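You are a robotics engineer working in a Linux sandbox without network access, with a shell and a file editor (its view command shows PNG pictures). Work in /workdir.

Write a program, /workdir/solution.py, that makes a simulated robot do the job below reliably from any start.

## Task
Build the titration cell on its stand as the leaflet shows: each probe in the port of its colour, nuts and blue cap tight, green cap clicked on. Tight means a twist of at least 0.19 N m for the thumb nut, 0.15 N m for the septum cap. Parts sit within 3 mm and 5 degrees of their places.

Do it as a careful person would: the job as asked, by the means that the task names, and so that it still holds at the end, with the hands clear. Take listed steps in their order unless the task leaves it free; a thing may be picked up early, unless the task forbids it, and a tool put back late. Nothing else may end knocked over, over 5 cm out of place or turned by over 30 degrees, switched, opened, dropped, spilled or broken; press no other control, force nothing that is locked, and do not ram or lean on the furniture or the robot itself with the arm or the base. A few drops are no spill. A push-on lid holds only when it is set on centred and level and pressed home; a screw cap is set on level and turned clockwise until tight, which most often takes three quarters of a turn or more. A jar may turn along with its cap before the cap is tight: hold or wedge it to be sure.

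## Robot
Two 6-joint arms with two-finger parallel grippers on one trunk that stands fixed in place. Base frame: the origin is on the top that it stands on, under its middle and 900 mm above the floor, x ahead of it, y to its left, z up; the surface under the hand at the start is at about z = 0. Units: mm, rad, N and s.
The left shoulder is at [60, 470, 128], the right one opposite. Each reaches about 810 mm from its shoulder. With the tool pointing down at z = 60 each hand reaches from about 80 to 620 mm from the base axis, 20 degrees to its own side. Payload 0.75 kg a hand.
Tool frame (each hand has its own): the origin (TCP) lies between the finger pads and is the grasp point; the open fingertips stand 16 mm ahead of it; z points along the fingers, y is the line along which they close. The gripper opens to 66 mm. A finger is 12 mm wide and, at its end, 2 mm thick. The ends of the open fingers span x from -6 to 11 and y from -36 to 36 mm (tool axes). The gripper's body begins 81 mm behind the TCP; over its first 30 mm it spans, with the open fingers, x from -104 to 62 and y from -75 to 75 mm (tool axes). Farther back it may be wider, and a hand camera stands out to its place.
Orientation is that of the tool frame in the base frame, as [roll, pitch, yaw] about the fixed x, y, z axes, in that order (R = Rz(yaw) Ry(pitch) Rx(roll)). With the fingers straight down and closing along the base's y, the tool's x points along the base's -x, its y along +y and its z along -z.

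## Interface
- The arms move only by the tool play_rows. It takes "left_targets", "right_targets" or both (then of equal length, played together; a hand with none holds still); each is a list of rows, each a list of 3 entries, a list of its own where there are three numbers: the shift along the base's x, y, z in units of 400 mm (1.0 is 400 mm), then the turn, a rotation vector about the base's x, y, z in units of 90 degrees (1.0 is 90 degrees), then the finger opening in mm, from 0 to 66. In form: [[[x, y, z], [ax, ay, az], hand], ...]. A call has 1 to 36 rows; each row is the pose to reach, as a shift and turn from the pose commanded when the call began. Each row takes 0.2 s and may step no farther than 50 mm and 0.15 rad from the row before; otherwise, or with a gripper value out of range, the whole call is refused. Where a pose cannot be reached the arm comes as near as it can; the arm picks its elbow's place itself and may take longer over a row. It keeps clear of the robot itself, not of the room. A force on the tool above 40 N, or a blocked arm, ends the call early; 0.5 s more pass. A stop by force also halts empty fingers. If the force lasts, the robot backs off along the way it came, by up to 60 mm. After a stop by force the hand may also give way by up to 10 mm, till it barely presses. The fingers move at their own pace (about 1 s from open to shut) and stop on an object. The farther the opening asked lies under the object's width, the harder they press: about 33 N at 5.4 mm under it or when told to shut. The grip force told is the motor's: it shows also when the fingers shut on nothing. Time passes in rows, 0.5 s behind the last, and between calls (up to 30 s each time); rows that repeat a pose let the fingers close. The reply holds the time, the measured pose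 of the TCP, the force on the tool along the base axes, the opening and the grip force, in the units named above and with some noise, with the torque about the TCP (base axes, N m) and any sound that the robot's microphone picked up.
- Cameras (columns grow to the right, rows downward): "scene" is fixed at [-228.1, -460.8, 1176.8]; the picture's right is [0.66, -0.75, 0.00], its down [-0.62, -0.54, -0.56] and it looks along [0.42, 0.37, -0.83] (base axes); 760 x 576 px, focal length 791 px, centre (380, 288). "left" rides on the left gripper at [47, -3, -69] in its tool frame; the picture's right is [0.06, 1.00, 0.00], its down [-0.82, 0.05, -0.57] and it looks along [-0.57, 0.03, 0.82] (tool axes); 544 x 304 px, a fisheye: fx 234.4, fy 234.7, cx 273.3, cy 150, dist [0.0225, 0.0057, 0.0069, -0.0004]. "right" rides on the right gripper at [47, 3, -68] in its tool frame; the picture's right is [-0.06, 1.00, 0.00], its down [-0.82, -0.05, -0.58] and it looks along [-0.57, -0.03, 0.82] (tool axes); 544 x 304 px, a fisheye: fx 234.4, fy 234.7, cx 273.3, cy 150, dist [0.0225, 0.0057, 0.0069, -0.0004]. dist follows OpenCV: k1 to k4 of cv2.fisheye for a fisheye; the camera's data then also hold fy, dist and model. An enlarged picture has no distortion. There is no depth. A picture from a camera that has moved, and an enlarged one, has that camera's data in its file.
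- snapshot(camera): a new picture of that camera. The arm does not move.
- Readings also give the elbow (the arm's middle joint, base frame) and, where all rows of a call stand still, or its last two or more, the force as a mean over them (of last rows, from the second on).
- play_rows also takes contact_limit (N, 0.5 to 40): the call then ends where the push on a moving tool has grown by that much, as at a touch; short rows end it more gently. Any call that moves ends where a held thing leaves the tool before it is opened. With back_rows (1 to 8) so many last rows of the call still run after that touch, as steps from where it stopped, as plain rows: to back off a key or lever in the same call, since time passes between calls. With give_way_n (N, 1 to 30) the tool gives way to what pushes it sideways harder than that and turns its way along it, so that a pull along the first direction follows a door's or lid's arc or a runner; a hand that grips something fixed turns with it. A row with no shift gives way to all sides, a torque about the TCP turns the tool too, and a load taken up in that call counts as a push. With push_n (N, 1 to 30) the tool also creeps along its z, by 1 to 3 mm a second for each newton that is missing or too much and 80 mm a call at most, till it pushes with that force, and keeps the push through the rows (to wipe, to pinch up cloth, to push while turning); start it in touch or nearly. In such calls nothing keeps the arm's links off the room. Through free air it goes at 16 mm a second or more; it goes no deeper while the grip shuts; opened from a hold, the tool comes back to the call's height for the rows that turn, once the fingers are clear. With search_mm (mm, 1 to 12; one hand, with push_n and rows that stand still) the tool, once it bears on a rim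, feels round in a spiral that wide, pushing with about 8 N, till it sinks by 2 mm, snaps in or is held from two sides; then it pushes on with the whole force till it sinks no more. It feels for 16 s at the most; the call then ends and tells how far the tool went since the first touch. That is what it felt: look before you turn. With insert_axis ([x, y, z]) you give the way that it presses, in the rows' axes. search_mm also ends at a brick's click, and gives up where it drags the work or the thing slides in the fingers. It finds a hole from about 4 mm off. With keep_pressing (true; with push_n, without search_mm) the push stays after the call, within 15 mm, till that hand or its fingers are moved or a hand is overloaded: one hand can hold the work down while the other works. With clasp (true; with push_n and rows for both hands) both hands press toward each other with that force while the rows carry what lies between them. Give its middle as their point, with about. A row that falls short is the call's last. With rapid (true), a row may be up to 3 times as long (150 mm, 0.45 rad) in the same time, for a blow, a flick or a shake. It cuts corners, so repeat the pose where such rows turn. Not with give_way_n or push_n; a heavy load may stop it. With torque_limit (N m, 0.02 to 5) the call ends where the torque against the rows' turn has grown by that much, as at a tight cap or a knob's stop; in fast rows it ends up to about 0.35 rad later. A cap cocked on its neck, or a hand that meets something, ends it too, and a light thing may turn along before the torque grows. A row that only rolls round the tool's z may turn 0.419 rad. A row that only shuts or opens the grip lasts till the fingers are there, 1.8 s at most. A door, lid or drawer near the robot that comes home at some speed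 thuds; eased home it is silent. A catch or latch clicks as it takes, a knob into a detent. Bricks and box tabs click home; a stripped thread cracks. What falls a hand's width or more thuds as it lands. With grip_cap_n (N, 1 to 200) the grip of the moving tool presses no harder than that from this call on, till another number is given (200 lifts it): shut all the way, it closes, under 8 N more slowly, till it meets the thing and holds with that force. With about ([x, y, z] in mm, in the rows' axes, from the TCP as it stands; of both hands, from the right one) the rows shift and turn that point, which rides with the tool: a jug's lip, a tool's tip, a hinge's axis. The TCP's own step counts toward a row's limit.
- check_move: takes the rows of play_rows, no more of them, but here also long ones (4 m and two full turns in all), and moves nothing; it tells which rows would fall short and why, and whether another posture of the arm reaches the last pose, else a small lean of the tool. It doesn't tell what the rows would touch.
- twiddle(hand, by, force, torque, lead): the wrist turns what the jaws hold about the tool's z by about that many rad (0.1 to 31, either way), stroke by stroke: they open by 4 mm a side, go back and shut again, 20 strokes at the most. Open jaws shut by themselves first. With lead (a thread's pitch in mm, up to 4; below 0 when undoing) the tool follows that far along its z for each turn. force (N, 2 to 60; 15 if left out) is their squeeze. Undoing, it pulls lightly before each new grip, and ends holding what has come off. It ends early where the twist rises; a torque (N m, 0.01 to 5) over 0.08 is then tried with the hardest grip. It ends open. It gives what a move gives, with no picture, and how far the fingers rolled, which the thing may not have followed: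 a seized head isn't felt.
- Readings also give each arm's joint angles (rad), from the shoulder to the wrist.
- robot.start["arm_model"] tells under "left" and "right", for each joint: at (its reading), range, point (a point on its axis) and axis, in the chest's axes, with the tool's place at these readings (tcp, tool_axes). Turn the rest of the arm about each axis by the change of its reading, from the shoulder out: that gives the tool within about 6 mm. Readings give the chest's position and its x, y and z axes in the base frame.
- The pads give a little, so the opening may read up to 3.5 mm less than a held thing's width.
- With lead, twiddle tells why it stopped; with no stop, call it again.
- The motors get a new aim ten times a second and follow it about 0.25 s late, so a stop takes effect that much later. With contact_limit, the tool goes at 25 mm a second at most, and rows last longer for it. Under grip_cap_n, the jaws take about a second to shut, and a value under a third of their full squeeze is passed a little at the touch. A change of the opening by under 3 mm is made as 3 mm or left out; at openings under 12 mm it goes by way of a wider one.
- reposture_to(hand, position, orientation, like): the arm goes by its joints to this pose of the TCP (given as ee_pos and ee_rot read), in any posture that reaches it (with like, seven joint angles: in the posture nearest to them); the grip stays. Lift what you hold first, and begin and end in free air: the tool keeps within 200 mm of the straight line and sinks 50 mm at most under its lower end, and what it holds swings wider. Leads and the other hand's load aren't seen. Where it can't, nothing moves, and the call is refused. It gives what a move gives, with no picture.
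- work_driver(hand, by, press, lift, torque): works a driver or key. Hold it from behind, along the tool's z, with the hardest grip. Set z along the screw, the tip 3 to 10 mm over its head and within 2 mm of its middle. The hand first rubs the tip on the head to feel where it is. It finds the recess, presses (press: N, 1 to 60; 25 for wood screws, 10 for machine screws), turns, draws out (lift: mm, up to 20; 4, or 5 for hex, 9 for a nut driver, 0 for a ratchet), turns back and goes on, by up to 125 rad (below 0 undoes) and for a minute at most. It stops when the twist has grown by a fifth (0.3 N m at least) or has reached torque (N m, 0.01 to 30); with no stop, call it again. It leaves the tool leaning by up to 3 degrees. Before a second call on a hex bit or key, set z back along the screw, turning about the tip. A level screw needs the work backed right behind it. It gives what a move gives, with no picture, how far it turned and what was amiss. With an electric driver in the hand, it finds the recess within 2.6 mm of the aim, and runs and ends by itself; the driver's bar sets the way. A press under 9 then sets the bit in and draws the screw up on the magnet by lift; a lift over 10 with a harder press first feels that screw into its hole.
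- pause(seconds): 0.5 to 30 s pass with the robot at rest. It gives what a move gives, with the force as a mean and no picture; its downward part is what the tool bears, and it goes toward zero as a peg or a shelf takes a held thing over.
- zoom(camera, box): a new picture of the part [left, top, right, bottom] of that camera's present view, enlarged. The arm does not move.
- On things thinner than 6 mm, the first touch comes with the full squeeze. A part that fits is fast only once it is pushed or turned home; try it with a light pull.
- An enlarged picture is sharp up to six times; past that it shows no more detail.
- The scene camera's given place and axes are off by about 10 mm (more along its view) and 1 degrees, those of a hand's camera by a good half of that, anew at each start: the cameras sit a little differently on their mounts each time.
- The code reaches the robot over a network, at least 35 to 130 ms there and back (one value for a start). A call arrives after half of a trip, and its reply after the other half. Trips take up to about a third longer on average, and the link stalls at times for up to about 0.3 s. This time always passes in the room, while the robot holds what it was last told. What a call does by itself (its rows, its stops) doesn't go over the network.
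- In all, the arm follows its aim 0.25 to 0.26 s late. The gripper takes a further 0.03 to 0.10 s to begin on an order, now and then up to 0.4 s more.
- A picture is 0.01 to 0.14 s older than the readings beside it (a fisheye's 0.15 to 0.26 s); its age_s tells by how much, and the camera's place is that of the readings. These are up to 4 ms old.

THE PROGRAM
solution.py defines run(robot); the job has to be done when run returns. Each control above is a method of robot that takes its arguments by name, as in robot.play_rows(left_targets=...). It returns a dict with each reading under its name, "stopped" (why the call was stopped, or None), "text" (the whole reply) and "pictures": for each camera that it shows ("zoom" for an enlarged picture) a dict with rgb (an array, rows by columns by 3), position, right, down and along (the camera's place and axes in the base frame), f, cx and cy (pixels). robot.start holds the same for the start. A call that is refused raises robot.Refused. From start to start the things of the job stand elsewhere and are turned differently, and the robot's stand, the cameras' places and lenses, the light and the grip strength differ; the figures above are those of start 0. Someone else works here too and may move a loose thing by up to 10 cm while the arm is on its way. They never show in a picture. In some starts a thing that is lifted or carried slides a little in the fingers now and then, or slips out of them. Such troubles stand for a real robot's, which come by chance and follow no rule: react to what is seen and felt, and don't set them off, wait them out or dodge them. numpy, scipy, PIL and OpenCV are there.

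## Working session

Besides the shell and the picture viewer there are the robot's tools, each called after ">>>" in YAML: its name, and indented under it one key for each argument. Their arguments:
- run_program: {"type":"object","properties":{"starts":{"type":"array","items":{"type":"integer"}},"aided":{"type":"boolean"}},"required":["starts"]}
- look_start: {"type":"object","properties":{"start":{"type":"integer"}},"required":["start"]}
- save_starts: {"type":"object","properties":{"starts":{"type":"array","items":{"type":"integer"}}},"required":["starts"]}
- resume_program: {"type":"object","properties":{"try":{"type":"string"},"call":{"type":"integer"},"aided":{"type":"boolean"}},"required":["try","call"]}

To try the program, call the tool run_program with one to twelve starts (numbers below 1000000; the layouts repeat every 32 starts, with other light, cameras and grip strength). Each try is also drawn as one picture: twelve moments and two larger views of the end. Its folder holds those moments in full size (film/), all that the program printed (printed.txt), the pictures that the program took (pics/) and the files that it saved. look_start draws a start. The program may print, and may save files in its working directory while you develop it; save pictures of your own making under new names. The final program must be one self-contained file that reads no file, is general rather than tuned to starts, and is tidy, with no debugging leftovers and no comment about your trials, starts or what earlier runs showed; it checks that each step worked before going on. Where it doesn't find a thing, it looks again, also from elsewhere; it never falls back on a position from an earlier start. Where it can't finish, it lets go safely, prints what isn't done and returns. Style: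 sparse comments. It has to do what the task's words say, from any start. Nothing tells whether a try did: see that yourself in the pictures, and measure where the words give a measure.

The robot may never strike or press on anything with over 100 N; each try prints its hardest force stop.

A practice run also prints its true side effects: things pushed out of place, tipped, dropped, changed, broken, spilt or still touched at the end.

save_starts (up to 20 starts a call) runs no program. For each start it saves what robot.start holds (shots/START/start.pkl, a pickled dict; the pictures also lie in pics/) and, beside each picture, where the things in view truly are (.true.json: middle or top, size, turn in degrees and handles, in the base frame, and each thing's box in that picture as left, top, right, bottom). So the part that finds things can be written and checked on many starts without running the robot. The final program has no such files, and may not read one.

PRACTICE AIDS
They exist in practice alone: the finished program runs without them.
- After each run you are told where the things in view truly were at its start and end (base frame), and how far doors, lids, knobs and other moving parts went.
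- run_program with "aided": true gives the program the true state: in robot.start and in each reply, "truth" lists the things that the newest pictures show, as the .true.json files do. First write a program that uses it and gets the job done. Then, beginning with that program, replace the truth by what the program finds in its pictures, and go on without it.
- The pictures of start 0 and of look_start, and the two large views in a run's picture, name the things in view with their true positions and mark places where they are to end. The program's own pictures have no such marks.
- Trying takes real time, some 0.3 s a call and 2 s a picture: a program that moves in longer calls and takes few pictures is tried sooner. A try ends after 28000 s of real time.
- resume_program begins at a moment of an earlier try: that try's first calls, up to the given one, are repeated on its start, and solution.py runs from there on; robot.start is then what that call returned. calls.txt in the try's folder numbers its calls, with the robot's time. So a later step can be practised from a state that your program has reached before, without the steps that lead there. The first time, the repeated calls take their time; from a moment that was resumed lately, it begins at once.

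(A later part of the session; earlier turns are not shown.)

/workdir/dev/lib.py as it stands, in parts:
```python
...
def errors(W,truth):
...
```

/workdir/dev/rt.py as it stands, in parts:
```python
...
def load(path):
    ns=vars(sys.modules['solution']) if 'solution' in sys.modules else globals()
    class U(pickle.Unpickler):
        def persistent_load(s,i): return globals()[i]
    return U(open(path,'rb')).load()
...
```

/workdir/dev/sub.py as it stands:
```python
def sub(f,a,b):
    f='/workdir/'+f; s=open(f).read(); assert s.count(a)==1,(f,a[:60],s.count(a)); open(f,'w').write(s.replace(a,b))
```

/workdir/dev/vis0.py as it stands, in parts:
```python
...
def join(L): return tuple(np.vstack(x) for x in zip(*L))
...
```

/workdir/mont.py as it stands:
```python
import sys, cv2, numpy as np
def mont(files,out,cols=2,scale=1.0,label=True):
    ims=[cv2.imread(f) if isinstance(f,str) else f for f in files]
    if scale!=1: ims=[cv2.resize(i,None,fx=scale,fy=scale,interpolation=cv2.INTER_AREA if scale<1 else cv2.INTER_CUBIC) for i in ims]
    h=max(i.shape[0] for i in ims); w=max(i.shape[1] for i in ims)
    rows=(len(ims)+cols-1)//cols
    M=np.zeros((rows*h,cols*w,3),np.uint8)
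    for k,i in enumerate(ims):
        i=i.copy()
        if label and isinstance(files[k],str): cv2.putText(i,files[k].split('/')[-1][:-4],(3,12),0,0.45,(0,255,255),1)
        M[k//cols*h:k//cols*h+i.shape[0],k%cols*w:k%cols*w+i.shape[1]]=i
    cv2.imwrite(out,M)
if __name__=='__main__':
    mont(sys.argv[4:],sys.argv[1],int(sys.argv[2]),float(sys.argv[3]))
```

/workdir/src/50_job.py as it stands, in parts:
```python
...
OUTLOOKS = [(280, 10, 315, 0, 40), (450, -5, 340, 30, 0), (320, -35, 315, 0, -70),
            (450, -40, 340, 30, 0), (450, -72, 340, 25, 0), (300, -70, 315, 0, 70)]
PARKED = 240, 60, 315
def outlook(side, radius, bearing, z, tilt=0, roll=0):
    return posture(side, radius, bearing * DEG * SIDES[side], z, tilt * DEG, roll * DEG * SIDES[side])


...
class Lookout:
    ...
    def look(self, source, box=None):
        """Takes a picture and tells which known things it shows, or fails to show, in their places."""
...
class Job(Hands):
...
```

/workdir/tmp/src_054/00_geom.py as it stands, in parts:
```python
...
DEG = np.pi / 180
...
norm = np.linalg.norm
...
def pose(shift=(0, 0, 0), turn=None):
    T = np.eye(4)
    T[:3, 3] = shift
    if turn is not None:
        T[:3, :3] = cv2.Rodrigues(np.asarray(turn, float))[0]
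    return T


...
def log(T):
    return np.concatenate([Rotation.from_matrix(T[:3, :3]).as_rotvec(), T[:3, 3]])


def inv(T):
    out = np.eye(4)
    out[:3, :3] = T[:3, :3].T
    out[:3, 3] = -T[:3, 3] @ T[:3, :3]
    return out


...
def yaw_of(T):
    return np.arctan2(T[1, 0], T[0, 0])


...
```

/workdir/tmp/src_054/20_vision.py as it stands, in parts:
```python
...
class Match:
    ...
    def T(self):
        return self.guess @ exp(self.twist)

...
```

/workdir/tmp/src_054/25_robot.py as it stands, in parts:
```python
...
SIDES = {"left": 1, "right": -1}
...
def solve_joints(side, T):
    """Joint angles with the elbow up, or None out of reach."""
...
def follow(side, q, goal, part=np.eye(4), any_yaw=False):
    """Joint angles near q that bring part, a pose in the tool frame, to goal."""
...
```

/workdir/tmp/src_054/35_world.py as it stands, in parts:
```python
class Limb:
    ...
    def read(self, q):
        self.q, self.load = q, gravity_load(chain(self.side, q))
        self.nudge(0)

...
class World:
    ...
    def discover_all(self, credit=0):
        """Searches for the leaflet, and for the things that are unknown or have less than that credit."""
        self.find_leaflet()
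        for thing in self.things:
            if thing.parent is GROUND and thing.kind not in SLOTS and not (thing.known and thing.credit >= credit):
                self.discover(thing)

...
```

View /workdir/tmp/m.png

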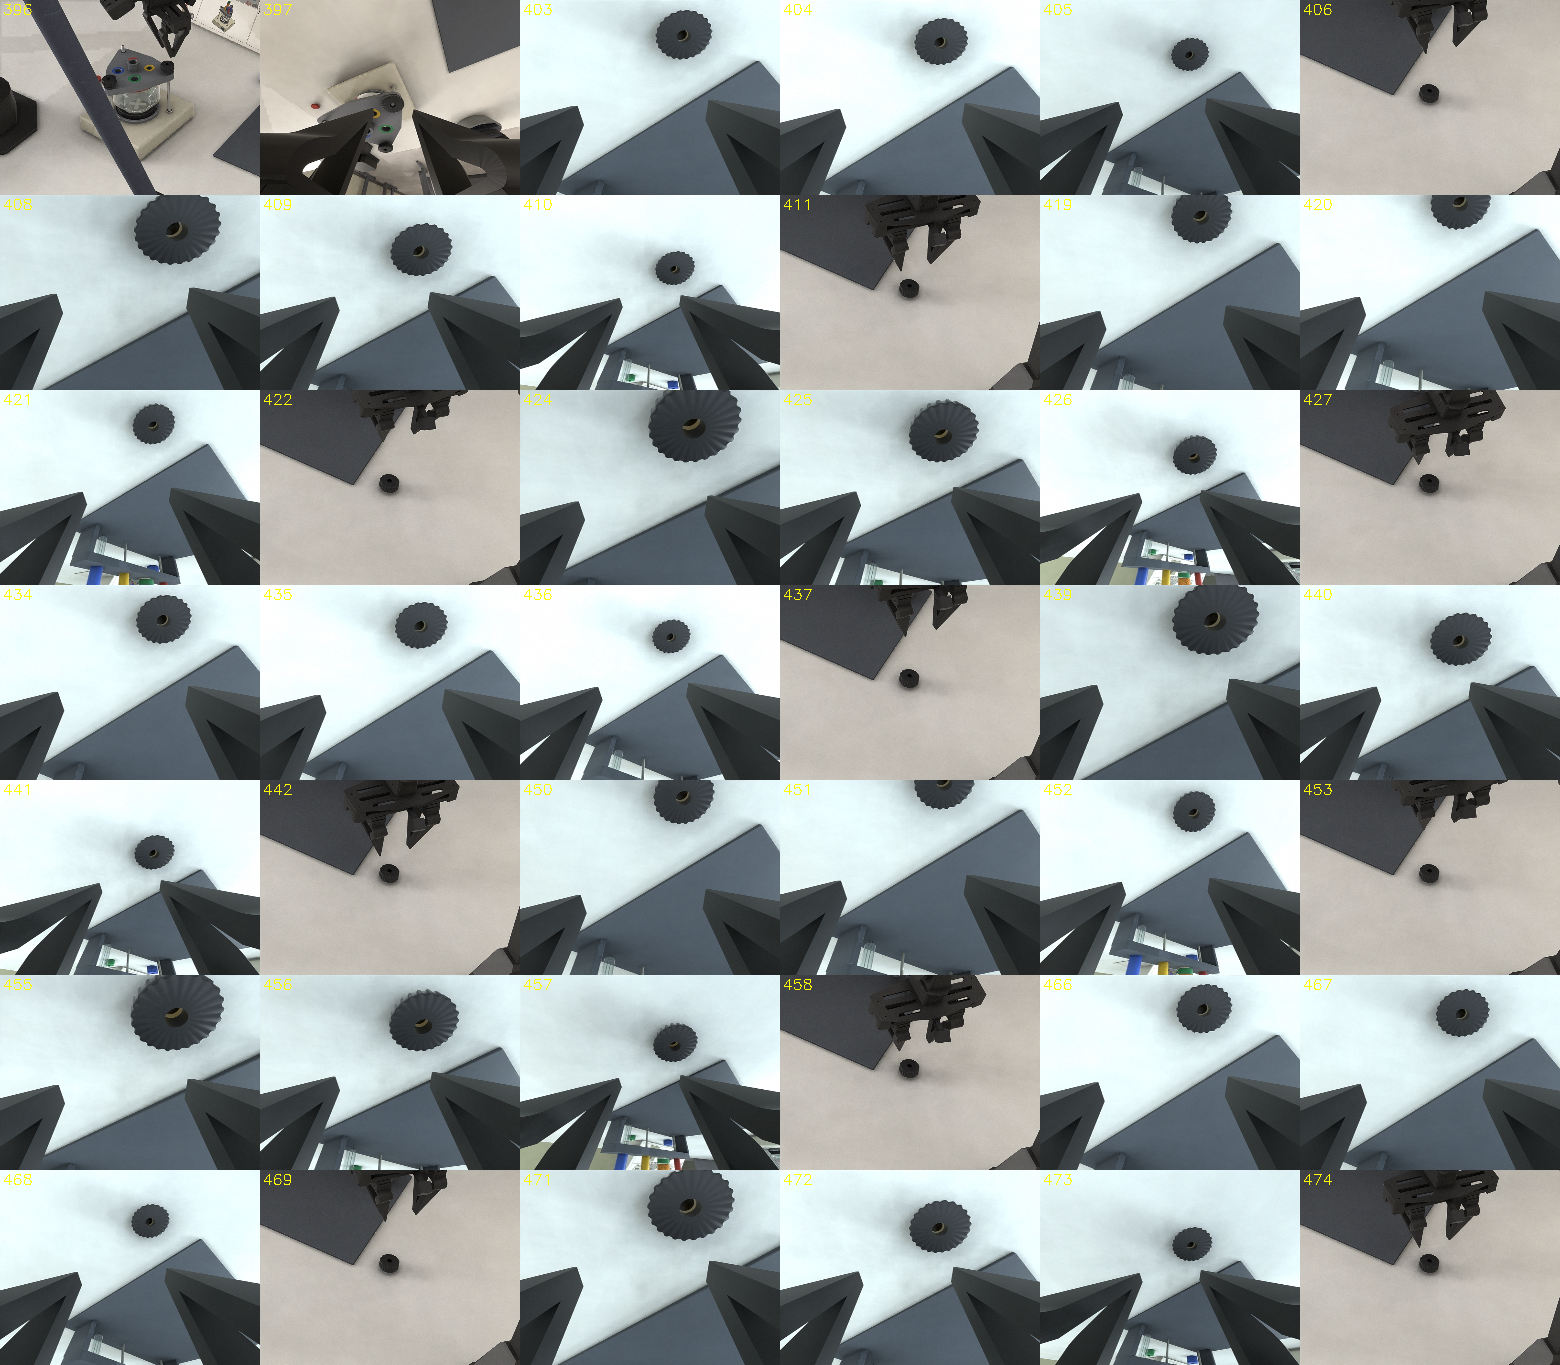

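```bash
cd /workdir; head -50 dev/rp.py; echo ----; head -40 dev/sv.py; echo ----; cat src/20_vision.py src/30_belief.py; ls runs/054_start328/pics | head -70 | tr '\n' ' '; head -60 runs/054_start328/calls.txt | tr '\n' ';'
```

```text
"""Offline replay of a run folder with its own solution.py, from a checkpoint."""
import pickle,json,glob,os,sys,cv2,numpy as np,tempfile,types
sys.path.insert(0,'/workdir')
from mont import mont
class End(BaseException): pass
def files(run):
    folder='/workdir/runs/'+run; calls=pickle.load(open(folder+'/calls.pkl','rb'))
    fs=sorted([f for f in glob.glob(folder+'/pics/*.png') if int(os.path.basename(f).split('_')[0])>0],key=lambda f:int(os.path.basename(f).split('_')[0]))
    idx=[n for n,c in enumerate(calls,1) if c[0] in('zoom','snapshot')]
    assert len(fs)==len(idx),(len(fs),len(idx))
    return calls,dict(zip(idx,fs))
def picture(f):
    d=json.load(open(f[:-4]+'.json')); d['rgb']=cv2.imread(f)[...,::-1].copy(); return d
def replay(run,ck,hook,upto=10**9,patch=None):
    """hook(ns,job,n) is called before each call n+1, that is after call n has been digested."""
    folder='/workdir/runs/'+run; calls,pics=files(run); os.chdir(tempfile.mkdtemp())
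    mod=types.ModuleType('solution'); sys.modules['solution']=mod; ns=mod.__dict__
    exec(compile(open(folder+'/solution.py').read(),'solution','exec'),ns); ns['_save']=lambda J:None
    if patch: patch(ns)
    D=ns['D']; D.n=ck; box={}
    class R:
        start={'truth':[]}; Refused=type('Refused',(Exception,),{})
        def __getattr__(s,name):
            def f(**k):
                n=D.n; hook(ns,box['J'],n-1)
                if n>min(upto,len(calls)): raise End
                c=calls[n-1]; assert c[0]==name,(n,name,c[0]); rep=dict(c[2])
                if n in pics: rep['pictures']={'zoom' if name=='zoom' else k['camera']:picture(pics[n])}
                return rep
            return f
    box['J']=ns['load_job']('%s/ck_%03d.pkl'%(folder,ck),ns['Proxy'](R()))
    try: getattr(box['J'],'work',box['J'].build)()
    except End: pass
    return ns,box['J']
----
"""Replays the fixed part of the survey of runs with the present src."""
import sys,types,os,tempfile,glob,pickle,subprocess
from rp import *
def code():
    parts=[open(f).read() for f in sorted(glob.glob('/workdir/src/[0-9]*.py'))]+[open('/workdir/dev/log.py').read()]
    mod=types.ModuleType('solution'); sys.modules['solution']=mod; exec(compile('\n\n'.join(parts),'solution','exec'),mod.__dict__); return mod.__dict__
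def survey(run,patch=None):
    calls,pics=files(run); os.chdir(tempfile.mkdtemp()); ns=code(); D=ns['D']
    if patch: patch(ns)
    start=dict(calls[0][2]); start['pictures']={c:picture('/workdir/runs/%s/pics/000_%s.png'%(run,c)) for c in('scene','left','right')}
    cur=[0]
    class R:
        Refused=type('Refused',(Exception,),{})
        def __getattr__(s,name):
            def f(**k):
                if name=='play_rows':
                    if cur[0]>=40: raise End
                    if calls[cur[0]][0]==name: cur[0]+=1
                    return dict(calls[cur[0]-1][2])
                while calls[cur[0]][0]=='play_rows': cur[0]+=1
                cur[0]+=1; n=cur[0]; c=calls[n-1]
                if n>41 or c[0]!=name or c[1].get('box')!=k.get('box'): raise End
                rep=dict(c[2]); rep['pictures']={'zoom' if name=='zoom' else k['camera']:picture(pics[n])}; return rep
            return f
    r=R(); r.start=start; J=ns['Job'](ns['Proxy'](r))
    try: J.survey()
    except End: pass
    return ns,J,calls,cur[0]
def report(ns,J,calls,n):
    T=[]
    for c in calls[:60]:
        for u in c[2].get('truth') or []:
            if not any(v['name']==u['name'] and np.hypot(*np.subtract(v['centre'],u['centre'])[:2])<5 for v in T): T.append(u)
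    o=[]
    for th in J.world.things:
        c=[u for u in T if ns['NAMES'].get(u['name'])==th.kind]
        if not th.known: o.append('UNKNOWN:'+th.kind); continue
        if th.credit<2: o.append('credit%d:%s'%(th.credit,th.kind))
        if not c: continue
        u=min(c,key=lambda u:np.linalg.norm(th.middle-u['centre'])); d=np.linalg.norm((th.middle-u['centre'])[:2])
----
# ---------------------------------------------------------------- pictures

def balance_of(rgb):
    """Gains that turn the table, the most common bright surface, grey."""
    pixels = cv2.blur(rgb, (5, 5))[::4, ::4].reshape(-1, 3).astype(float) + 1
    level = pixels.mean(1)
    pixels = pixels[(level > np.percentile(level, 55)) & (pixels.max(1) < 252)]
    return 1 / np.median(pixels / pixels.mean(1, keepdims=True), axis=0)


class Picture:
    def __init__(self, data, balance):
        axes = np.array([data["right"], data["down"], data["along"]]).T
        self.stated = pose(data["position"], Rotation.from_matrix(axes).as_rotvec())
        self.f = data["f"]
        self.centre = np.array([data["cx"], data["cy"]]) - .5
        self.size = np.array(data["rgb"].shape[1::-1])
        image = data["rgb"].astype(np.float32) * balance.astype(np.float32)
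        self.levels = [cv2.GaussianBlur(image, (0, 0), .6)]
        for _ in range(4):
            self.levels.append(cv2.pyrDown(self.levels[-1]))

    def pixel(self, points):
        return points[..., :2] / np.maximum(points[..., 2:], 1) * self.f + self.centre

    def inside(self, uv, border=3):
        return ((uv > border) & (uv < self.size - border)).all(-1)

    def sample(self, uv, level=0):
        grid = (uv.reshape(len(uv), -1, 2) / 2 ** level).astype(np.float32, copy=False)
        out = cv2.remap(self.levels[level], grid, None, cv2.INTER_LINEAR,
                        borderMode=cv2.BORDER_REPLICATE)
        return out.reshape(*uv.shape[:-1], 3)

    def project(self, T, points, normals):
        """Pixels, outward picture normals and pixels per mm of edge points."""
        points, normals = carry(T, points), (normals @ T[:3, :3].T)[:, :2]
        length = np.maximum(norm(normals, axis=1), 1e-6)
        return self.pixel(points), normals / length[:, None], self.f / np.maximum(points[:, 2], 1) / length

    def support(self, uv, normals, colours, gap, reverse=-1.0):
        """How clearly (-1 to 1) each edge shows at each of its places uv[edge, place]."""
        level = int(np.clip(np.log2(gap), 0, 4))
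        across = (normals[:, None] * gap).astype(np.float32)
        inner, outer = self.sample(uv - across, level), self.sample(uv + across, level)
        step = ((inner - outer) @ colours[:, :, None].astype(np.float32))[..., 0]
        step = np.clip(step / (2 * (inner[..., 1] + outer[..., 1]) + 40), -1, 1)
        return np.maximum(step, -reverse * step)

    def find_edges(self, uv, normals, colours, reach, reverse):
        """Offsets along the normals to the best edges, and their strengths."""
        offsets = np.arange(-reach - 2, reach + 2.1, .5)
        line = uv[:, None] + normals[:, None] * offsets[:, None]
        along = normals[:, None, ::-1] * (1, -1)
        profile = sum(self.sample(line + along * k) for k in (-1.2, 0, 1.2)) / 3
        step = ((profile[:, :-4] - profile[:, 4:]) @ colours[:, :, None])[..., 0]
        step = np.maximum(step, -reverse * step) / (2 * profile.mean((1, 2))[:, None] + 20)
        left, middle, right = step[:, :-2], step[:, 1:-1], step[:, 2:]
        offsets = offsets[3:-3]
        strength = np.where((middle >= left) & (middle > right), middle, 0).clip(0)
        best = np.arange(len(uv)), (np.sqrt(strength) * np.exp(-.7 * (offsets / reach) ** 2)).argmax(1)
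        bend = np.minimum(left - 2 * middle + right, -1e-9)[best]
        return offsets[best[1]] + np.clip(.25 * (left - right)[best] / bend, -.5, .5), strength[best]


def in_view(picture, T, points, blockers):
    """Which points of a thing at T (camera frame) show in the picture."""
    points = carry(T, points)
    seen = picture.inside(picture.pixel(points)) & (points[:, 2] > 15)
    length = dot(points, points)

    def passes(body, place, grow):
        middle = carry(place, body.middle)
        miss = points * np.clip(points @ middle / length, 0, 1)[:, None] - middle
        return seen & (dot(miss, miss) < (body.radius + grow) ** 2)

    for shape, place, grow in blockers:
        if seen.any() and passes(shape, place, grow).any():
            back = inv(place)
            for solid in shape.solids:
                near = passes(solid, place, grow)
                if near.any():
                    seen[near] = ~solid.hides(carry(back, points[near]), back[:3, 3], grow)
    return seen


class Match:
    """Fit of a shape to a picture, from a guess T (camera frame) with covariance spread."""

    def __init__(self, picture, shape, T, spread, blockers):
        self.picture, self.shape, self.guess, self.blockers = picture, shape, T, blockers
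        self.spread = spread + np.diag([1e-10] * 3 + [1e-6] * 3)
        self.prior = np.linalg.inv(self.spread)
        self.twist, self.info = np.zeros(6), np.zeros((6, 6))
        self.score = self.shown = self.count = self.surprise = 0
        if not self.gather():
            return
        reach = self.shift()
        for k in range(6):
            if k in (0, 3) and not self.gather():
                return
            self.refine(max(1.5, reach * .62 ** k))
        self.score, self.surprise = self.fits.mean(), self.twist @ self.prior @ self.twist

    @property
    def T(self):
        return self.guess @ exp(self.twist)

    def gather(self):
        edges = self.shape.outline(inv(self.T)[:3, 3], 260)
        seen = in_view(self.picture, self.T, edges[0], self.blockers)
        self.points, self.normals, self.colours = (e[seen] for e in edges)
        self.count, self.shown = seen.sum(), seen.sum() / max(len(seen), 1)
        return self.count >= 12

    def lay_out(self):
        uv, normals, scale = self.picture.project(self.T, self.points, self.normals)
        return uv, normals, scale, np.c_[cross(self.points, self.normals), self.normals] * scale[:, None]

    def is_black(self):
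        uv, normals, scale, _ = self.lay_out()
        inside = np.median(self.picture.sample(uv - normals * 3 * np.median(scale)), axis=0)
        return np.ptp(inside) < .26 * inside.mean() + 5 and inside.mean() < 90

    def shift(self):
        """Slides the outline over the picture, in several sizes or turns if these are in doubt.
        Returns how far its edges may still be off."""
        uv, normals, _, J = self.lay_out()
        slide = np.linalg.solve(normals.T @ normals + np.eye(2) * .01, normals.T @ J)
        root = np.linalg.cholesky(self.spread)
        _, doubts, modes = np.linalg.svd((J - normals @ slide) @ root / np.sqrt(len(J)), full_matrices=False)
        count = min(int(doubts[0] / 1.5), 4)
        mode = root @ modes[0] * (count > 0)
        doubts[0] /= 2 * count + 1
        reach, spread = np.clip(2.5 * norm(doubts), 2.5, 9), self.spread - np.outer(mode, mode) * .9
        cover = slide @ spread @ slide.T + np.eye(2) * .5
        span = np.minimum(3.5 * np.sqrt(np.diag(cover)), 110)
        if span.max() < 5 and not count:
            return max(reach, span.max())
        gap = np.clip(span.max() / 14, 1.3, min(4, np.ptp(uv, axis=0).max() / 7 + 1.3))
        gap = max(gap, doubts[0]) if count else gap
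        steps = [np.arange(-(s // gap), s // gap + 1) * gap for s in span]
        grid = np.stack(np.meshgrid(*steps), -1).reshape(-1, 2)
        i, weight, best = thin(len(uv), 70), np.linalg.inv(cover), -np.inf
        for k in np.arange(-count, count + 1) * 2.8 / (count + .5):
            uv, normals, _ = self.picture.project(self.guess @ exp(mode * k), self.points[i], self.normals[i])
            score = self.picture.support(uv[:, None] + grid, normals, self.colours[i], gap, self.shape.reverse).mean(0)
            score -= .008 * (dot(grid @ weight, grid) + k * k)
            if score.max() > best:
                best, self.twist = score.max(), mode * k + spread @ slide.T @ weight @ grid[score.argmax()]
        return max(reach, 1.5 * gap)

    def refine(self, reach):
        uv, normals, scale, J = self.lay_out()
        offset, strength = self.picture.find_edges(uv, normals, self.colours, reach, self.shape.reverse)
        noise = np.hypot(max(.25, reach / 6), .1 * scale)
        trust = np.clip(strength, 0, 1) * (strength > .3) / noise ** 2 * min(1, 24 / len(uv))
        # A seventh unknown takes up that edges show a little outside or inside their places.
        J = np.c_[J, np.hypot(.2, .08 * scale)]
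        prior = np.eye(7)
        prior[:6, :6] = self.prior
        step = np.zeros(7)
        for k in range(5):
            miss = offset - J @ step
            weight = trust / (1 + (miss / np.maximum(2 * noise, reach / (k + 1))) ** 2) ** 2
            H = J.T @ (J * weight[:, None])
            step = np.linalg.solve(H + prior, J.T @ (weight * offset) - prior[:, :6] @ self.twist)
        self.twist = self.twist + step[:6]
        self.info = H[:6, :6] - np.outer(H[6, :6], H[6, :6]) / (H[6, 6] + 1)
        self.fits = np.clip(strength / .7, 0, 1) * (abs(offset - J @ step) < np.maximum(.8, .4 * scale))


# ---------------------------------------------------------------- what is believed

def spread(tilt=0.0, yaw=0.0, side=0.0, up=0.0):
    return np.array([tilt * DEG, tilt * DEG, yaw * DEG, side, side, up])


class Belief:
    """One Kalman filter over the errors of the arms, the cameras and the places of all things."""
    SIZE = 200

    def __init__(self):
        self.P = np.zeros((self.SIZE, self.SIZE))
        self.members, self.used = [], 0

    def enrol(self, member, size):
        member.index = slice(self.used, self.used + size)
        self.used += size
        self.members.append(member)

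    def relate(self, frame, thing):
        """The thing's pose in the frame, and how its error (own axes) hangs on the state."""
        T = thing.T
        J = adjoint(inv(T)) @ (thing.jacobian() - frame.jacobian())
        return inv(frame.T) @ T, J

    def correct(self, J, info, pull):
        """Takes in a measure of J x, in information form."""
        PJ = self.P @ J.T
        mix = np.linalg.inv(np.eye(len(J)) + info @ J @ PJ)
        change = PJ @ mix @ pull
        self.P -= PJ @ mix @ info @ PJ.T
        # Large corrections leave errors of second order behind.
        self.P = (self.P + self.P.T) / 2 + np.diag((.04 * change) ** 2)
        for member in self.members:
            member.nudge(change[member.index])

    def blend(self, index, rows, sigma=0.0):
        """Replaces the errors at index by rows @ state plus fresh noise."""
        self.P[index] = rows @ self.P
        self.P[:, index] = self.P @ rows.T
        self.P[index, index] += np.diag(np.ones(len(rows)) * sigma ** 2)


class Ground:
    T, base = np.eye(4), None

    def jacobian(self):
        return np.zeros((6, Belief.SIZE))


GROUND = Ground()


class Frame:
    """An uncertain pose relative to a parent."""

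    def __init__(self, belief, parent=GROUND, local=np.eye(4), sigma=0.0):
        self.belief = belief
        belief.enrol(self, 6)
        self.reset(parent, local, sigma)

    @property
    def T(self):
        return self.parent.T @ self.local

    def jacobian(self):
        J = self.parent.jacobian()
        J[:, self.index] += adjoint(self.T)
        return J

    def nudge(self, change):
        self.local = self.local @ exp(change)

    def loosen(self, sigma, keep=1.0):
        self.belief.blend(self.index, np.eye(Belief.SIZE)[self.index] * keep, sigma)

    def reset(self, parent, local, sigma):
        self.parent, self.local = parent, local
        self.loosen(sigma, 0.0)

    def attach(self, parent):
        self.local, J = self.belief.relate(parent, self)
        self.belief.blend(self.index, J)
        self.parent = parent

    def rides_on(self, frame):
        return self.parent is frame or isinstance(self.parent, Frame) and self.parent.rides_on(frame)


000_left.json 000_left.png 000_right.json 000_right.png 000_scene.json 000_scene.png 007_scene.json 007_scene.png 008_zoom.json 008_zoom.png 009_zoom.json 009_zoom.png 011_zoom.json 011_zoom.png 012_zoom.json 012_zoom.png 015_zoom.json 015_zoom.png 018_zoom.json 018_zoom.png 021_zoom.json 021_zoom.png 024_zoom.json 024_zoom.png 027_zoom.json 027_zoom.png 030_zoom.json 030_zoom.png 037_zoom.json 037_zoom.png 039_zoom.json 039_zoom.png 042_zoom.json 042_zoom.png 045_zoom.json 045_zoom.png 047_zoom.json 047_zoom.png 050_zoom.json 050_zoom.png 054_scene.json 054_scene.png 055_zoom.json 055_zoom.png 058_zoom.json 058_zoom.png 062_zoom.json 062_zoom.png 066_zoom.json 066_zoom.png 068_zoom.json 068_zoom.png 072_zoom.json 072_zoom.png 073_zoom.json 073_zoom.png 074_zoom.json 074_zoom.png 077_zoom.json 077_zoom.png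 079_zoom.json 079_zoom.png 086_scene.json 086_scene.png 088_zoom.json 088_zoom.png 090_zoom.json 090_zoom.png 092_zoom.json 092_zoom.png 1 7.8 s play_rows;2 9.1 s play_rows;3 16.9 s play_rows;4 20.1 s play_rows;5 20.3 s snapshot;6 24.6 s zoom;7 27.0 s zoom;8 29.2 s zoom;9 31.8 s zoom;10 39.2 s play_rows;11 39.3 s zoom;12 45.0 s play_rows;13 45.1 s zoom;14 50.6 s play_rows;15 50.7 s zoom;16 57.2 s play_rows;17 57.3 s zoom;18 62.2 s play_rows;19 62.3 s zoom;20 67.5 s play_rows;21 67.6 s zoom;22 74.8 s play_rows;23 80.6 s play_rows;24 85.9 s play_rows;25 86.0 s zoom;26 90.4 s play_rows;27 90.5 s zoom;28 95.5 s play_rows;29 95.6 s zoom;30 101.1 s play_rows;31 101.2 s zoom;32 105.8 s play_rows;33 106.0 s zoom;34 111.2 s play_rows;35 111.3 s zoom;36 118.7 s play_rows;37 124.5 s play_rows;38 124.6 s snapshot;39 126.2 s zoom;40 137.4 s play_rows;41 137.5 s zoom;42 145.0 s play_rows;43 146.8 s play_rows;44 147.0 s zoom;45 154.6 s play_rows;46 156.1 s play_rows;47 156.2 s zoom;48 160.6 s play_rows;49 160.8 s zoom;50 167.4 s play_rows;51 169.5 s play_rows;52 169.6 s zoom;53 171.7 s zoom;54 173.9 s zoom;55 183.5 s play_rows;56 183.6 s zoom;57 185.1 s play_rows;58 185.2 s zoom;59 187.1 s play_rows;60 188.3 s play_rows;
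```

>>> save_starts:
  starts: [328]

```text
shots/328: start.pkl, pics/000_scene.true.json, pics/000_right.true.json, pics/000_left.true.json
```

```bash
cd /workdir/dev; cat > z328.py <<'EOF'
from lib import *
import warnings
def pic(f):
    d=json.load(open(f[:-4]+'.json')); d['rgb']=cv2.imread(f)[...,::-1].copy(); return d
RUN='/workdir/runs/054_start328/pics/'
fs=sorted([f for f in glob.glob(RUN+'*.png') if int(os.path.basename(f).split('_')[0])>0],key=lambda f:int(os.path.basename(f).split('_')[0]))
num=lambda f:int(os.path.basename(f).split('_')[0])
start=pickle.load(open('/workdir/shots/328/start.pkl','rb'))
def stated(d): return pose(d['position'],Rotation.from_matrix(np.array([d['right'],d['down'],d['along']]).T).as_rotvec())
class R: pass
def fresh():
    r=R(); r.start=start; J=Job(r)
    J.M={h:inv(J.world.limbs[h].T)@stated(start['pictures'][h]) for h in SIDES}
    return J
def feed(J,f,src,q=None,width=None):
    d=pic(f); W=J.world
    if src!='scene':
        l=W.limbs[src]; T=stated(d)@inv(J.M[src])
        l.read(follow(src,q,T) if q is not None else solve_joints(src,T))
        if width: l.width=width
    class Rb:
        def zoom(s,**k): return {'pictures':{'zoom':d}}
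    J.robot=Rb(); return J.look(src,[0])
def state(J,h='right'):
    l=J.world.limbs[h]; s=np.sqrt(np.diag(J.world.belief.P))
    return 'err %s sig %s mount %s'%(l.errors[:6]/DEG,s[l.index][:6]/DEG,log(inv(l.stated_mount)@l.mount.local)*np.r_[[1/DEG]*3,1,1,1] if hasattr(l,'stated_mount') else '')
def survey(say=True):
    J=fresh(); W=J.world
    for h in SIDES: W.limbs[h].read(outlook(h,*PARKED))
    seq=[('scene',None)]*5+[(h,v) for h in SIDES for v in OUTLOOKS]+[('scene',None)]
    for f,(src,v) in zip(fs,seq):
        for h in SIDES: W.limbs[h].read(outlook(h,*PARKED))
        before={t:t.known and t.T[:3,3].copy() for t in W.things}
        s=feed(J,f,src,v and outlook(src,*v)); W.discover_all()
        if say:
            print(num(f),src,'seen',[t.kind[:6]+'@%d,%d'%tuple(t.T[:2,3]) for t in s.seen],'missed',[t.kind[:6] for t in s.missed],'new',[t.kind+'@%d,%d'%tuple(t.T[:2,3]) for t in W.things if t.known and (before[t] is False or norm(before[t]-t.T[:3,3])>40)])
            if src!='scene': print('    ',state(J,src))
    return J
if __name__=='__main__':
    J=survey(); J.robot=None
    for a in J.arms.values(): a.robot=None
    for t in J.world.things: print(t.kind,t.known,t.credit,t.middle, '%.0f'%(yaw_of(t.T)/DEG))
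EOF
sleep 3; time python z328.py
```

```text
7 scene seen [] missed [] new ['rack@348,-62', 'head@435,465', 'centring ring@471,277', 'blue cap@499,96', 'septum@281,294', 'nut@260,-232', 'nut@190,-40', 'nut@290,24', 'drain tube@426,14', 'dosing tip@428,-85', 'electrode@429,-135', 'drying tube@427,-35']
8 scene seen ['centri@460,274', 'septum@272,291', 'drain @418,14', 'head@425,461'] missed ['blue c'] new []
9 scene seen ['drain @427,17', 'nut@191,-39', 'drying@428,-33', 'electr@431,-132', 'dosing@430,-83', 'blue c@500,96', 'nut@291,25', 'rack@349,-59', 'centri@470,277'] missed [] new []
11 scene seen ['nut@190,-40', 'head@433,463', 'nut@290,24', 'rack@348,-60', 'centri@469,276'] missed ['septum'] new ['stand@184,165']
12 scene seen ['drain @428,19', 'nut@262,-228', 'nut@191,-37', 'drying@428,-31', 'electr@430,-131', 'stand@186,168', 'dosing@430,-81', 'blue c@500,97', 'nut@291,27', 'rack@349,-57'] missed [] new []
15 left seen ['septum@283,293', 'stand@187,165', 'head@435,461'] missed ['centri'] new ['seal ring@214,532', 'glass@275,383']
     err [ 4.09 -0.56 -0.18  0.25  0.23  5.3 ] sig [0.67 0.69 0.83 0.41 0.42 0.68] mount [-0.22 -0.7   0.54  0.41 -4.15 -0.52]
18 left seen ['centri@471,272'] missed [] new []
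     err [ 3.12 -1.36  0.33 -0.07 -0.    3.84] sig [0.38 0.66 0.79 0.35 0.39 0.41] mount [-0.03 -0.81  0.59  0.63 -3.87 -0.57]
21 left seen ['glass@275,372', 'head@434,452', 'seal r@213,523', 'stand@188,152', 'nut@297,14', 'rack@356,-70', 'centri@472,267'] missed ['septum', 'blue c'] new ['cross@361,206']
     err [ 3.29 -1.8   1.2  -0.93 -0.17  3.63] sig [0.28 0.52 0.74 0.21 0.28 0.31] mount [-0.06 -0.81  0.6   0.66 -3.92 -0.52]
24 left seen ['rack@356,-70'] missed ['drain ', 'drying', 'electr', 'dosing', 'blue c', 'nut', 'centri'] new ['green cap@571,-41']
     err [ 3.36 -1.67  1.28 -1.04 -0.09  3.55] sig [0.25 0.51 0.74 0.19 0.27 0.28] mount [-0.1  -0.87  0.6   0.75 -3.98 -0.53]
27 left seen ['stand@188,149', 'green @571,-40'] missed ['drain ', 'nut', 'nut', 'drying', 'electr', 'dosing', 'nut', 'rack'] new []
     err [ 3.42 -1.88  1.26 -1.26  0.01  3.32] sig [0.24 0.49 0.73 0.18 0.26 0.27] mount [-0.07 -0.91  0.59  0.82 -3.94 -0.54]
30 left seen ['rack@357,-72'] missed ['nut', 'nut', 'cross', 'stand', 'septum', 'nut'] new []
     err [ 3.47 -1.82  1.37 -1.25  0.11  3.27] sig [0.23 0.46 0.72 0.16 0.26 0.25] mount [-0.11 -0.97  0.59  0.91 -3.99 -0.53]
37 right seen [] missed [] new []
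     err [0. 0. 0. 0. 0. 0.] sig [1.3 1.3 1.3 2.  2.  2. ] mount [0. 0. 0. 0. 0. 0.]
39 right seen [] missed [] new []
     err [0. 0. 0. 0. 0. 0.] sig [1.3 1.3 1.3 2.  2.  2. ] mount [0. 0. 0. 0. 0. 0.]
42 right seen [] missed [] new []
     err [0. 0. 0. 0. 0. 0.] sig [1.3 1.3 1.3 2.  2.  2. ] mount [0. 0. 0. 0. 0. 0.]
45 right seen [] missed [] new []
     err [0. 0. 0. 0. 0. 0.] sig [1.3 1.3 1.3 2.  2.  2. ] mount [0. 0. 0. 0. 0. 0.]
47 right seen [] missed [] new []
     err [0. 0. 0. 0. 0. 0.] sig [1.3 1.3 1.3 2.  2.  2. ] mount [0. 0. 0. 0. 0. 0.]
50 right seen [] missed [] new []
     err [0. 0. 0. 0. 0. 0.] sig [1.3 1.3 1.3 2.  2.  2. ] mount [0. 0. 0. 0. 0. 0.]
54 scene seen ['drain @434,6', 'nut@273,-244', 'nut@199,-54', 'drying@435,-43', 'head@432,451', 'cross@361,204', 'electr@440,-143', 'stand@187,149', 'dosing@438,-93', 'blue c@504,86', 'nut@297,11', 'rack@357,-72', 'centri@471,266'] missed ['septum', 'green '] new []
stand True 3 [187.7  149.57  76.68] 90
rack True 3 [357.46 -72.08  37.22] -88
head True 3 [441.5  459.42  15.91] -48
seal ring True 2 [211.82 520.67   6.06] -0
centring ring True 3 [471.29 266.19   7.97] -0
glass True 2 [273.77 370.52  40.67] 0
blue cap True 2 [504.43  86.16  15.66] -82
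green cap True 1 [571.38 -39.88   9.52] -0
septum True 1 [283.29 280.15   7.01] -0
nut True 1 [ 273.84 -244.24    8.51] -0
nut True 2 [199.06 -54.58   8.5 ] -0
nut True 1 [297.78  11.88  12.25] -0
cross True 1 [361.41 204.97   5.73] 58
drain tube True 3 [434.4    6.64  63.18] -88
dosing tip True 3 [438.03 -93.79  63.08] -88
electrode True 3 [ 440.25 -143.77   67.02] -88
drying tube True 3 [436.08 -43.66 101.  ] -88
numpy/_core/fromnumeric.py:3860: RuntimeWarning: Mean of empty slice.
  return _methods._mean(a, axis=axis, dtype=dtype,
numpy/_core/_methods.py:136: RuntimeWarning: invalid value encountered in divide
  ret = um.true_divide(

real	0m33.911s
user	0m33.927s
sys	0m0.080s
```

```bash
cd /workdir; python - <<'EOF'
import cv2,numpy as np,glob,json,os
np.set_printoptions(precision=3,suppress=True)
def old(rgb):
    p = cv2.blur(rgb, (5, 5))[::4, ::4].reshape(-1, 3).astype(float) + 1
    level = p.mean(1); m=(level > np.percentile(level, 55)) & (p.max(1) < 252); p=p[m]
    return (1 / np.median(p / p.mean(1, keepdims=True), axis=0) if len(p) else np.full(3,np.nan)), m.mean()
def new(rgb):
    p = cv2.blur(rgb, (5, 5))[::4, ::4].reshape(-1, 3).astype(float) + 1
    level, clear = p.mean(1), p.max(1) < 252
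    least = min(np.percentile(level, 55), np.percentile(level[clear], 88))
    p=p[clear & (level >= least)]
    return 1 / np.median(p / p.mean(1, keepdims=True), axis=0)
ims=[]
for run in sorted(glob.glob('runs/05[04]_start*')):
    fs=sorted([f for f in glob.glob(run+'/pics/*.png') if int(os.path.basename(f).split('_')[0])>0],key=lambda f:int(os.path.basename(f).split('_')[0]))
    if len(fs)<20: continue
    o=[]
    for i in (0,5,11):
        rgb=cv2.imread(fs[i])[...,::-1].copy(); b,share=old(rgb); n=new(rgb)
        o.append('%.2f %s%s'%(share,b,'' if np.allclose(b,n,atol=.003) else '->%s'%n))
    print(run[-3:],' | '.join(o))
    if run.endswith('328'):
        for i in range(11,17):
            im=cv2.imread(fs[i]); print('   ',old(im[...,::-1].copy()),new(im[...,::-1].copy())); ims.append(cv2.resize(im,(600,262)))
cv2.imwrite('tmp/m.png',np.vstack([np.hstack(ims[i:i+2]) for i in (0,2,4)]))
EOF
```

```text
309 0.45 [0.925 0.993 1.097] | 0.45 [0.923 0.994 1.098] | 0.45 [0.893 1.008 1.126]
310 0.45 [1.021 0.998 0.981] | 0.45 [0.995 0.998 1.007] | 0.44 [0.997 1.006 0.997]
311 0.45 [0.996 0.995 1.008] | 0.44 [1. 1. 1.] | 0.44 [1.002 0.996 1.002]
312 0.45 [0.939 0.991 1.08 ] | 0.45 [0.958 0.998 1.047] | 0.45 [0.931 0.994 1.088]
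313 0.45 [0.95  1.    1.056] | 0.44 [0.944 0.993 1.072] | 0.45 [0.941 0.986 1.083]
314 0.45 [0.988 0.98  1.034] | 0.44 [0.947 0.979 1.083] | 0.45 [0.918 0.989 1.112]
315 0.45 [1.034 1.    0.967] | 0.45 [1.027 1.005 0.97 ] | 0.45 [1.022 0.998 0.981]
316 0.45 [0.914 0.983 1.124] | 0.45 [0.941 0.986 1.084] | 0.44 [0.954 0.978 1.077]
317 0.45 [1.012 0.993 0.993] | 0.45 [1.023 0.993 0.983] | 0.45 [1.07  0.986 0.952]
318 0.45 [0.944 0.993 1.069] | 0.45 [0.92  1.002 1.093] | 0.45 [0.971 0.98  1.053]
319 0.45 [0.946 0.998 1.065] | 0.44 [0.944 0.998 1.064] | 0.45 [0.949 0.996 1.063]
321 0.45 [1.002 0.983 1.012] | 0.45 [1.019 0.986 0.996] | 0.45 [1.018 0.98  1.002]
322 0.45 [0.929 0.989 1.096] | 0.45 [0.937 0.99  1.085] | 0.44 [0.939 0.985 1.088]
323 0.45 [0.986 0.982 1.036] | 0.44 [0.96  0.986 1.059] | 0.44 [0.973 0.995 1.034]
324 0.45 [0.931 0.998 1.083] | 0.44 [0.906 1.003 1.112] | 0.45 [0.951 0.993 1.062]
325 0.45 [0.996 0.991 1.014] | 0.44 [0.99  0.998 1.013] | 0.44 [1.02  0.985 0.997]
326 0.45 [1.02  0.989 0.991] | 0.45 [1.011 0.994 0.994] | 0.45 [1.014 0.992 0.996]
327 0.45 [0.947 0.977 1.087] | 0.45 [0.924 0.985 1.108] | 0.45 [0.957 0.975 1.076]
328 0.45 [0.968 0.994 1.041] | 0.45 [0.958 0.993 1.054] | 0.00 [nan nan nan]->[1.048 0.977 0.979]
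    (array([nan, nan, nan]), np.float64(0.0)) [1.048 0.977 0.979]
    (array([1.048, 0.977, 0.978]), np.float64(0.25994809688581316)) [1.048 0.977 0.978]
    (array([1.048, 0.977, 0.978]), np.float64(0.052768166089965395)) [1.049 0.977 0.977]
    (array([1.047, 0.977, 0.979]), np.float64(0.4390138408304498)) [1.047 0.977 0.979]
    (array([1.052, 0.978, 0.974]), np.float64(0.34337153979238755)) [1.052 0.978 0.974]
    (array([1.05 , 0.98 , 0.973]), np.float64(0.18155276816608998)) [1.05  0.98  0.973]
329 0.44 [1.05  0.993 0.961] | 0.45 [1.055 0.988 0.961] | 0.45 [1.027 0.994 0.979]
330 0.45 [0.993 0.994 1.013] | 0.45 [0.95  1.006 1.048] | 0.45 [0.981 0.997 1.023]
344 0.45 [1.009 1.002 0.99 ] | 0.45 [1.044 0.992 0.966] | 0.45 [0.988 1.002 1.009]
345 0.45 [0.972 0.99  1.041] | 0.44 [0.979 0.981 1.044] | 0.45 [1.027 0.972 1.003]
349 0.45 [0.976 0.995 1.028] | 0.45 [0.994 1.    1.006] | 0.45 [0.966 0.995 1.041]
```

View /workdir/tmp/m.png

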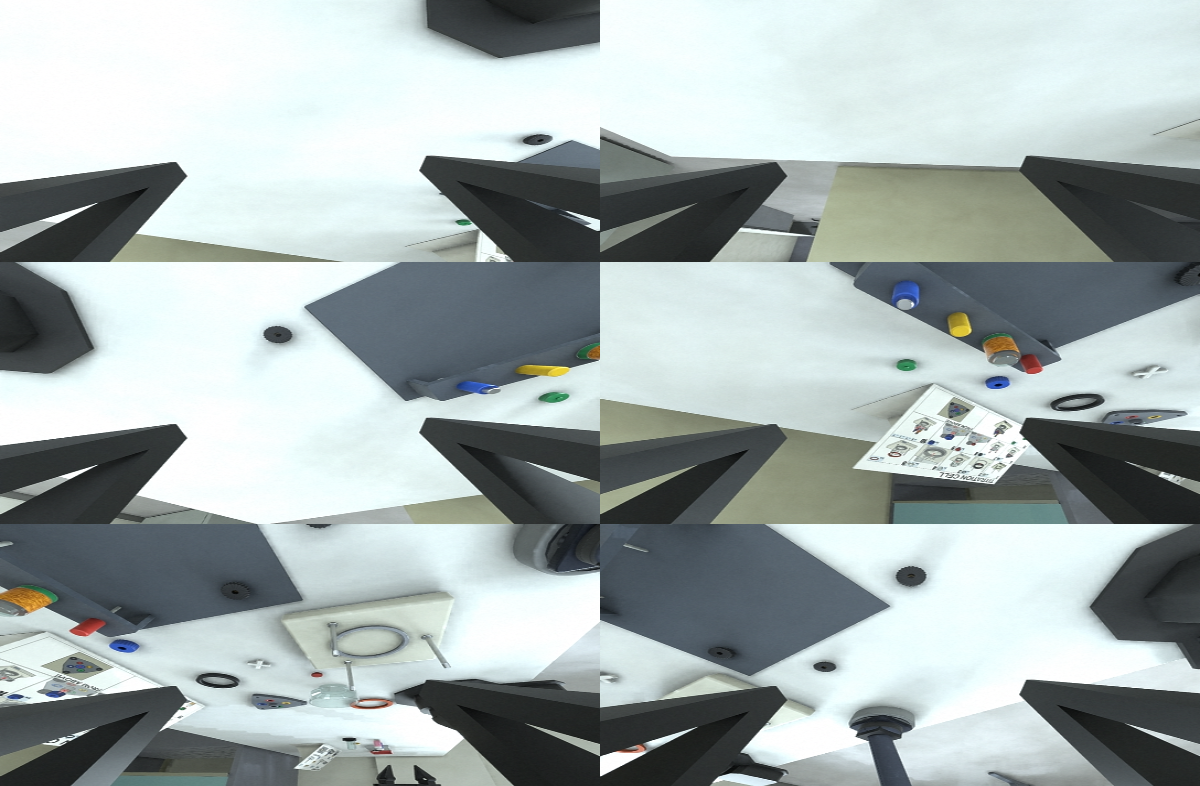

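```bash
cd /workdir; cat > tmp/ed.py <<'EOF'
from sub import sub
sub('src/20_vision.py', '''    """Gains that turn the table, the most common bright surface, grey."""''', '''    """Gains that turn the table, the most common bright surface, grey. Overexposed pixels tell no colour."""''')
sub('src/20_vision.py', '''    level = pixels.mean(1)
    pixels = pixels[(level > np.percentile(level, 55)) & (pixels.max(1) < 252)]
''', '''    level, clear = pixels.mean(1), pixels.max(1) < 252
    pixels = pixels[clear & (level >= min(np.percentile(level, 55), np.percentile(level[clear], 88)))]
''')
EOF
cd dev; PYTHONPATH=. python ../tmp/ed.py; time python z328.py | tail -42
```

```text
15 left seen ['centri@473,265', 'stand@190,153', 'head@438,452', 'nut@296,14'] missed ['cross', 'septum'] new ['seal ring@220,523', 'glass@279,372']
     err [ 5.04 -0.   -0.44 -1.65  0.03  6.04] sig [0.68 0.71 0.84 0.36 0.42 0.72] mount [-0.23 -0.78  0.54  0.56 -4.17 -0.54]
18 left seen ['centri@476,260'] missed [] new []
     err [ 3.39 -0.36 -0.32 -1.75 -0.14  4.12] sig [0.37 0.68 0.8  0.31 0.39 0.42] mount [-0.13 -0.85  0.57  0.7  -4.02 -0.59]
21 left seen ['glass@279,363', 'cross@365,197', 'head@438,443', 'seal r@219,513', 'stand@192,143', 'nut@300,5', 'rack@359,-79', 'centri@475,257'] missed ['septum', 'blue c'] new []
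     err [ 3.05 -0.73  0.22 -1.54 -0.16  3.46] sig [0.28 0.51 0.74 0.19 0.27 0.32] mount [-0.24 -0.91  0.57  0.81 -4.16 -0.56]
24 left seen ['electr@442,-154', 'nut@276,-253', 'centri@476,255', 'dosing@441,-104', 'nut@301,2', 'rack@360,-81', 'drying@438,-54', 'drain @438,-3'] missed ['blue c'] new ['green cap@559,-52']
     err [ 2.86 -0.73  0.2  -1.63 -0.17  3.16] sig [0.24 0.49 0.73 0.17 0.26 0.28] mount [-0.26 -0.99  0.57  0.94 -4.18 -0.58]
27 left seen ['electr@443,-155', 'nut@277,-255', 'green @560,-53', 'nut@202,-65', 'stand@193,138', 'dosing@442,-105', 'nut@301,0', 'rack@361,-83', 'drying@439,-55', 'drain @438,-5'] missed [] new []
     err [ 2.71 -0.6   0.09 -1.66 -0.14  2.94] sig [0.23 0.46 0.72 0.17 0.25 0.26] mount [-0.24 -0.99  0.57  0.93 -4.16 -0.58]
30 left seen ['nut@277,-255', 'nut@202,-65', 'cross@366,193', 'stand@193,137', 'septum@288,266', 'nut@301,0', 'rack@360,-83'] missed [] new []
     err [ 2.68 -0.67  0.09 -1.63  0.01  2.87] sig [0.23 0.39 0.7  0.14 0.22 0.24] mount [-0.24 -1.03  0.57  0.99 -4.16 -0.56]
37 right seen ['nut@274,-256', 'green @558,-55'] missed [] new []
     err [ 2.25  2.16 -0.17 -0.37 -3.44 -1.75] sig [0.91 0.89 1.04 0.61 0.77 0.79] mount [-0.6  -0.44 -0.    2.04 -0.8  14.84]
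39 right seen [] missed [] new []
     err [ 2.26  2.18 -0.15 -0.38 -3.37 -1.77] sig [0.91 0.89 1.04 0.6  0.76 0.79] mount [-0.72 -0.51 -0.01  2.07 -0.87 14.83]
42 right seen ['rack@354,-87', 'nut@267,-257'] missed ['dosing', 'electr', 'green '] new []
     err [ 0.97  3.08 -1.24 -1.08 -1.72 -3.57] sig [0.57 0.77 0.94 0.37 0.54 0.55] mount [-0.95 -0.48  0.01  2.02 -1.11 14.84]
45 right seen ['rack@353,-87', 'head@438,434', 'centri@473,248', 'drain @432,-9'] missed ['electr', 'green ', 'cross', 'dosing', 'blue c', 'drying'] new []
     err [ 0.79  3.26 -0.97 -0.85 -1.8  -3.84] sig [0.24 0.64 0.8  0.22 0.38 0.32] mount [-0.96 -0.51  0.    2.05 -1.11 14.83]
47 right seen ['seal r@220,506', 'glass@277,354', 'stand@187,135', 'septum@284,263'] missed ['centri', 'cross', 'head', 'blue c', 'nut', 'drying', 'drain '] new []
     err [ 0.76  2.17 -0.16 -1.03 -1.93 -3.51] sig [0.22 0.6  0.78 0.21 0.36 0.31] mount [-0.96 -0.6  -0.02  2.17 -1.11 14.83]
50 right seen ['nut@260,-259', 'nut@190,-67', 'stand@185,135', 'nut@291,-4', 'rack@347,-90'] missed ['cross'] new []
     err [ 1.11  1.08 -0.59 -1.62 -1.19 -3.  ] sig [0.2  0.52 0.75 0.18 0.31 0.27] mount [-0.88 -0.56 -0.01  2.12 -1.02 14.8 ]
54 scene seen ['electr@428,-164', 'nut@260,-259', 'green @548,-64', 'nut@190,-68', 'centri@471,244', 'cross@360,187', 'head@438,430', 'seal r@220,506', 'stand@185,135', 'dosing@428,-114', 'blue c@499,64', 'nut@291,-4', 'septum@284,261', 'rack@348,-90', 'drying@427,-64', 'drain @427,-13'] missed [] new []
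stand True 3 [185.55 135.63  77.07] 88
rack True 3 [347.98 -90.3   37.33] -89
head True 3 [448.08 438.6   15.85] -50
seal ring True 3 [220.91 506.12   5.98] 0
centring ring True 3 [471.62 244.41   8.03] -0
glass True 3 [277.63 354.04  40.63] -0
blue cap True 1 [499.34  64.14  15.67] -84
green cap True 2 [548.26 -64.99   9.51] 0
septum True 3 [284.61 261.92   7.05] -0
nut True 3 [ 260.15 -259.31    8.36] -0
nut True 3 [190.9  -68.03   8.33] -0
nut True 3 [291.17  -4.55  12.08] -0
cross True 3 [360.14 187.03   5.64] 57
drain tube True 3 [427.06 -13.95  63.49] -89
dosing tip True 3 [ 428.   -114.24   63.29] -89
electrode True 3 [ 428.54 -164.25   67.17] -89
drying tube True 3 [427.3  -64.19 101.3 ] -89
real	0m31.445s
user	0m31.562s
sys	0m0.069s
```

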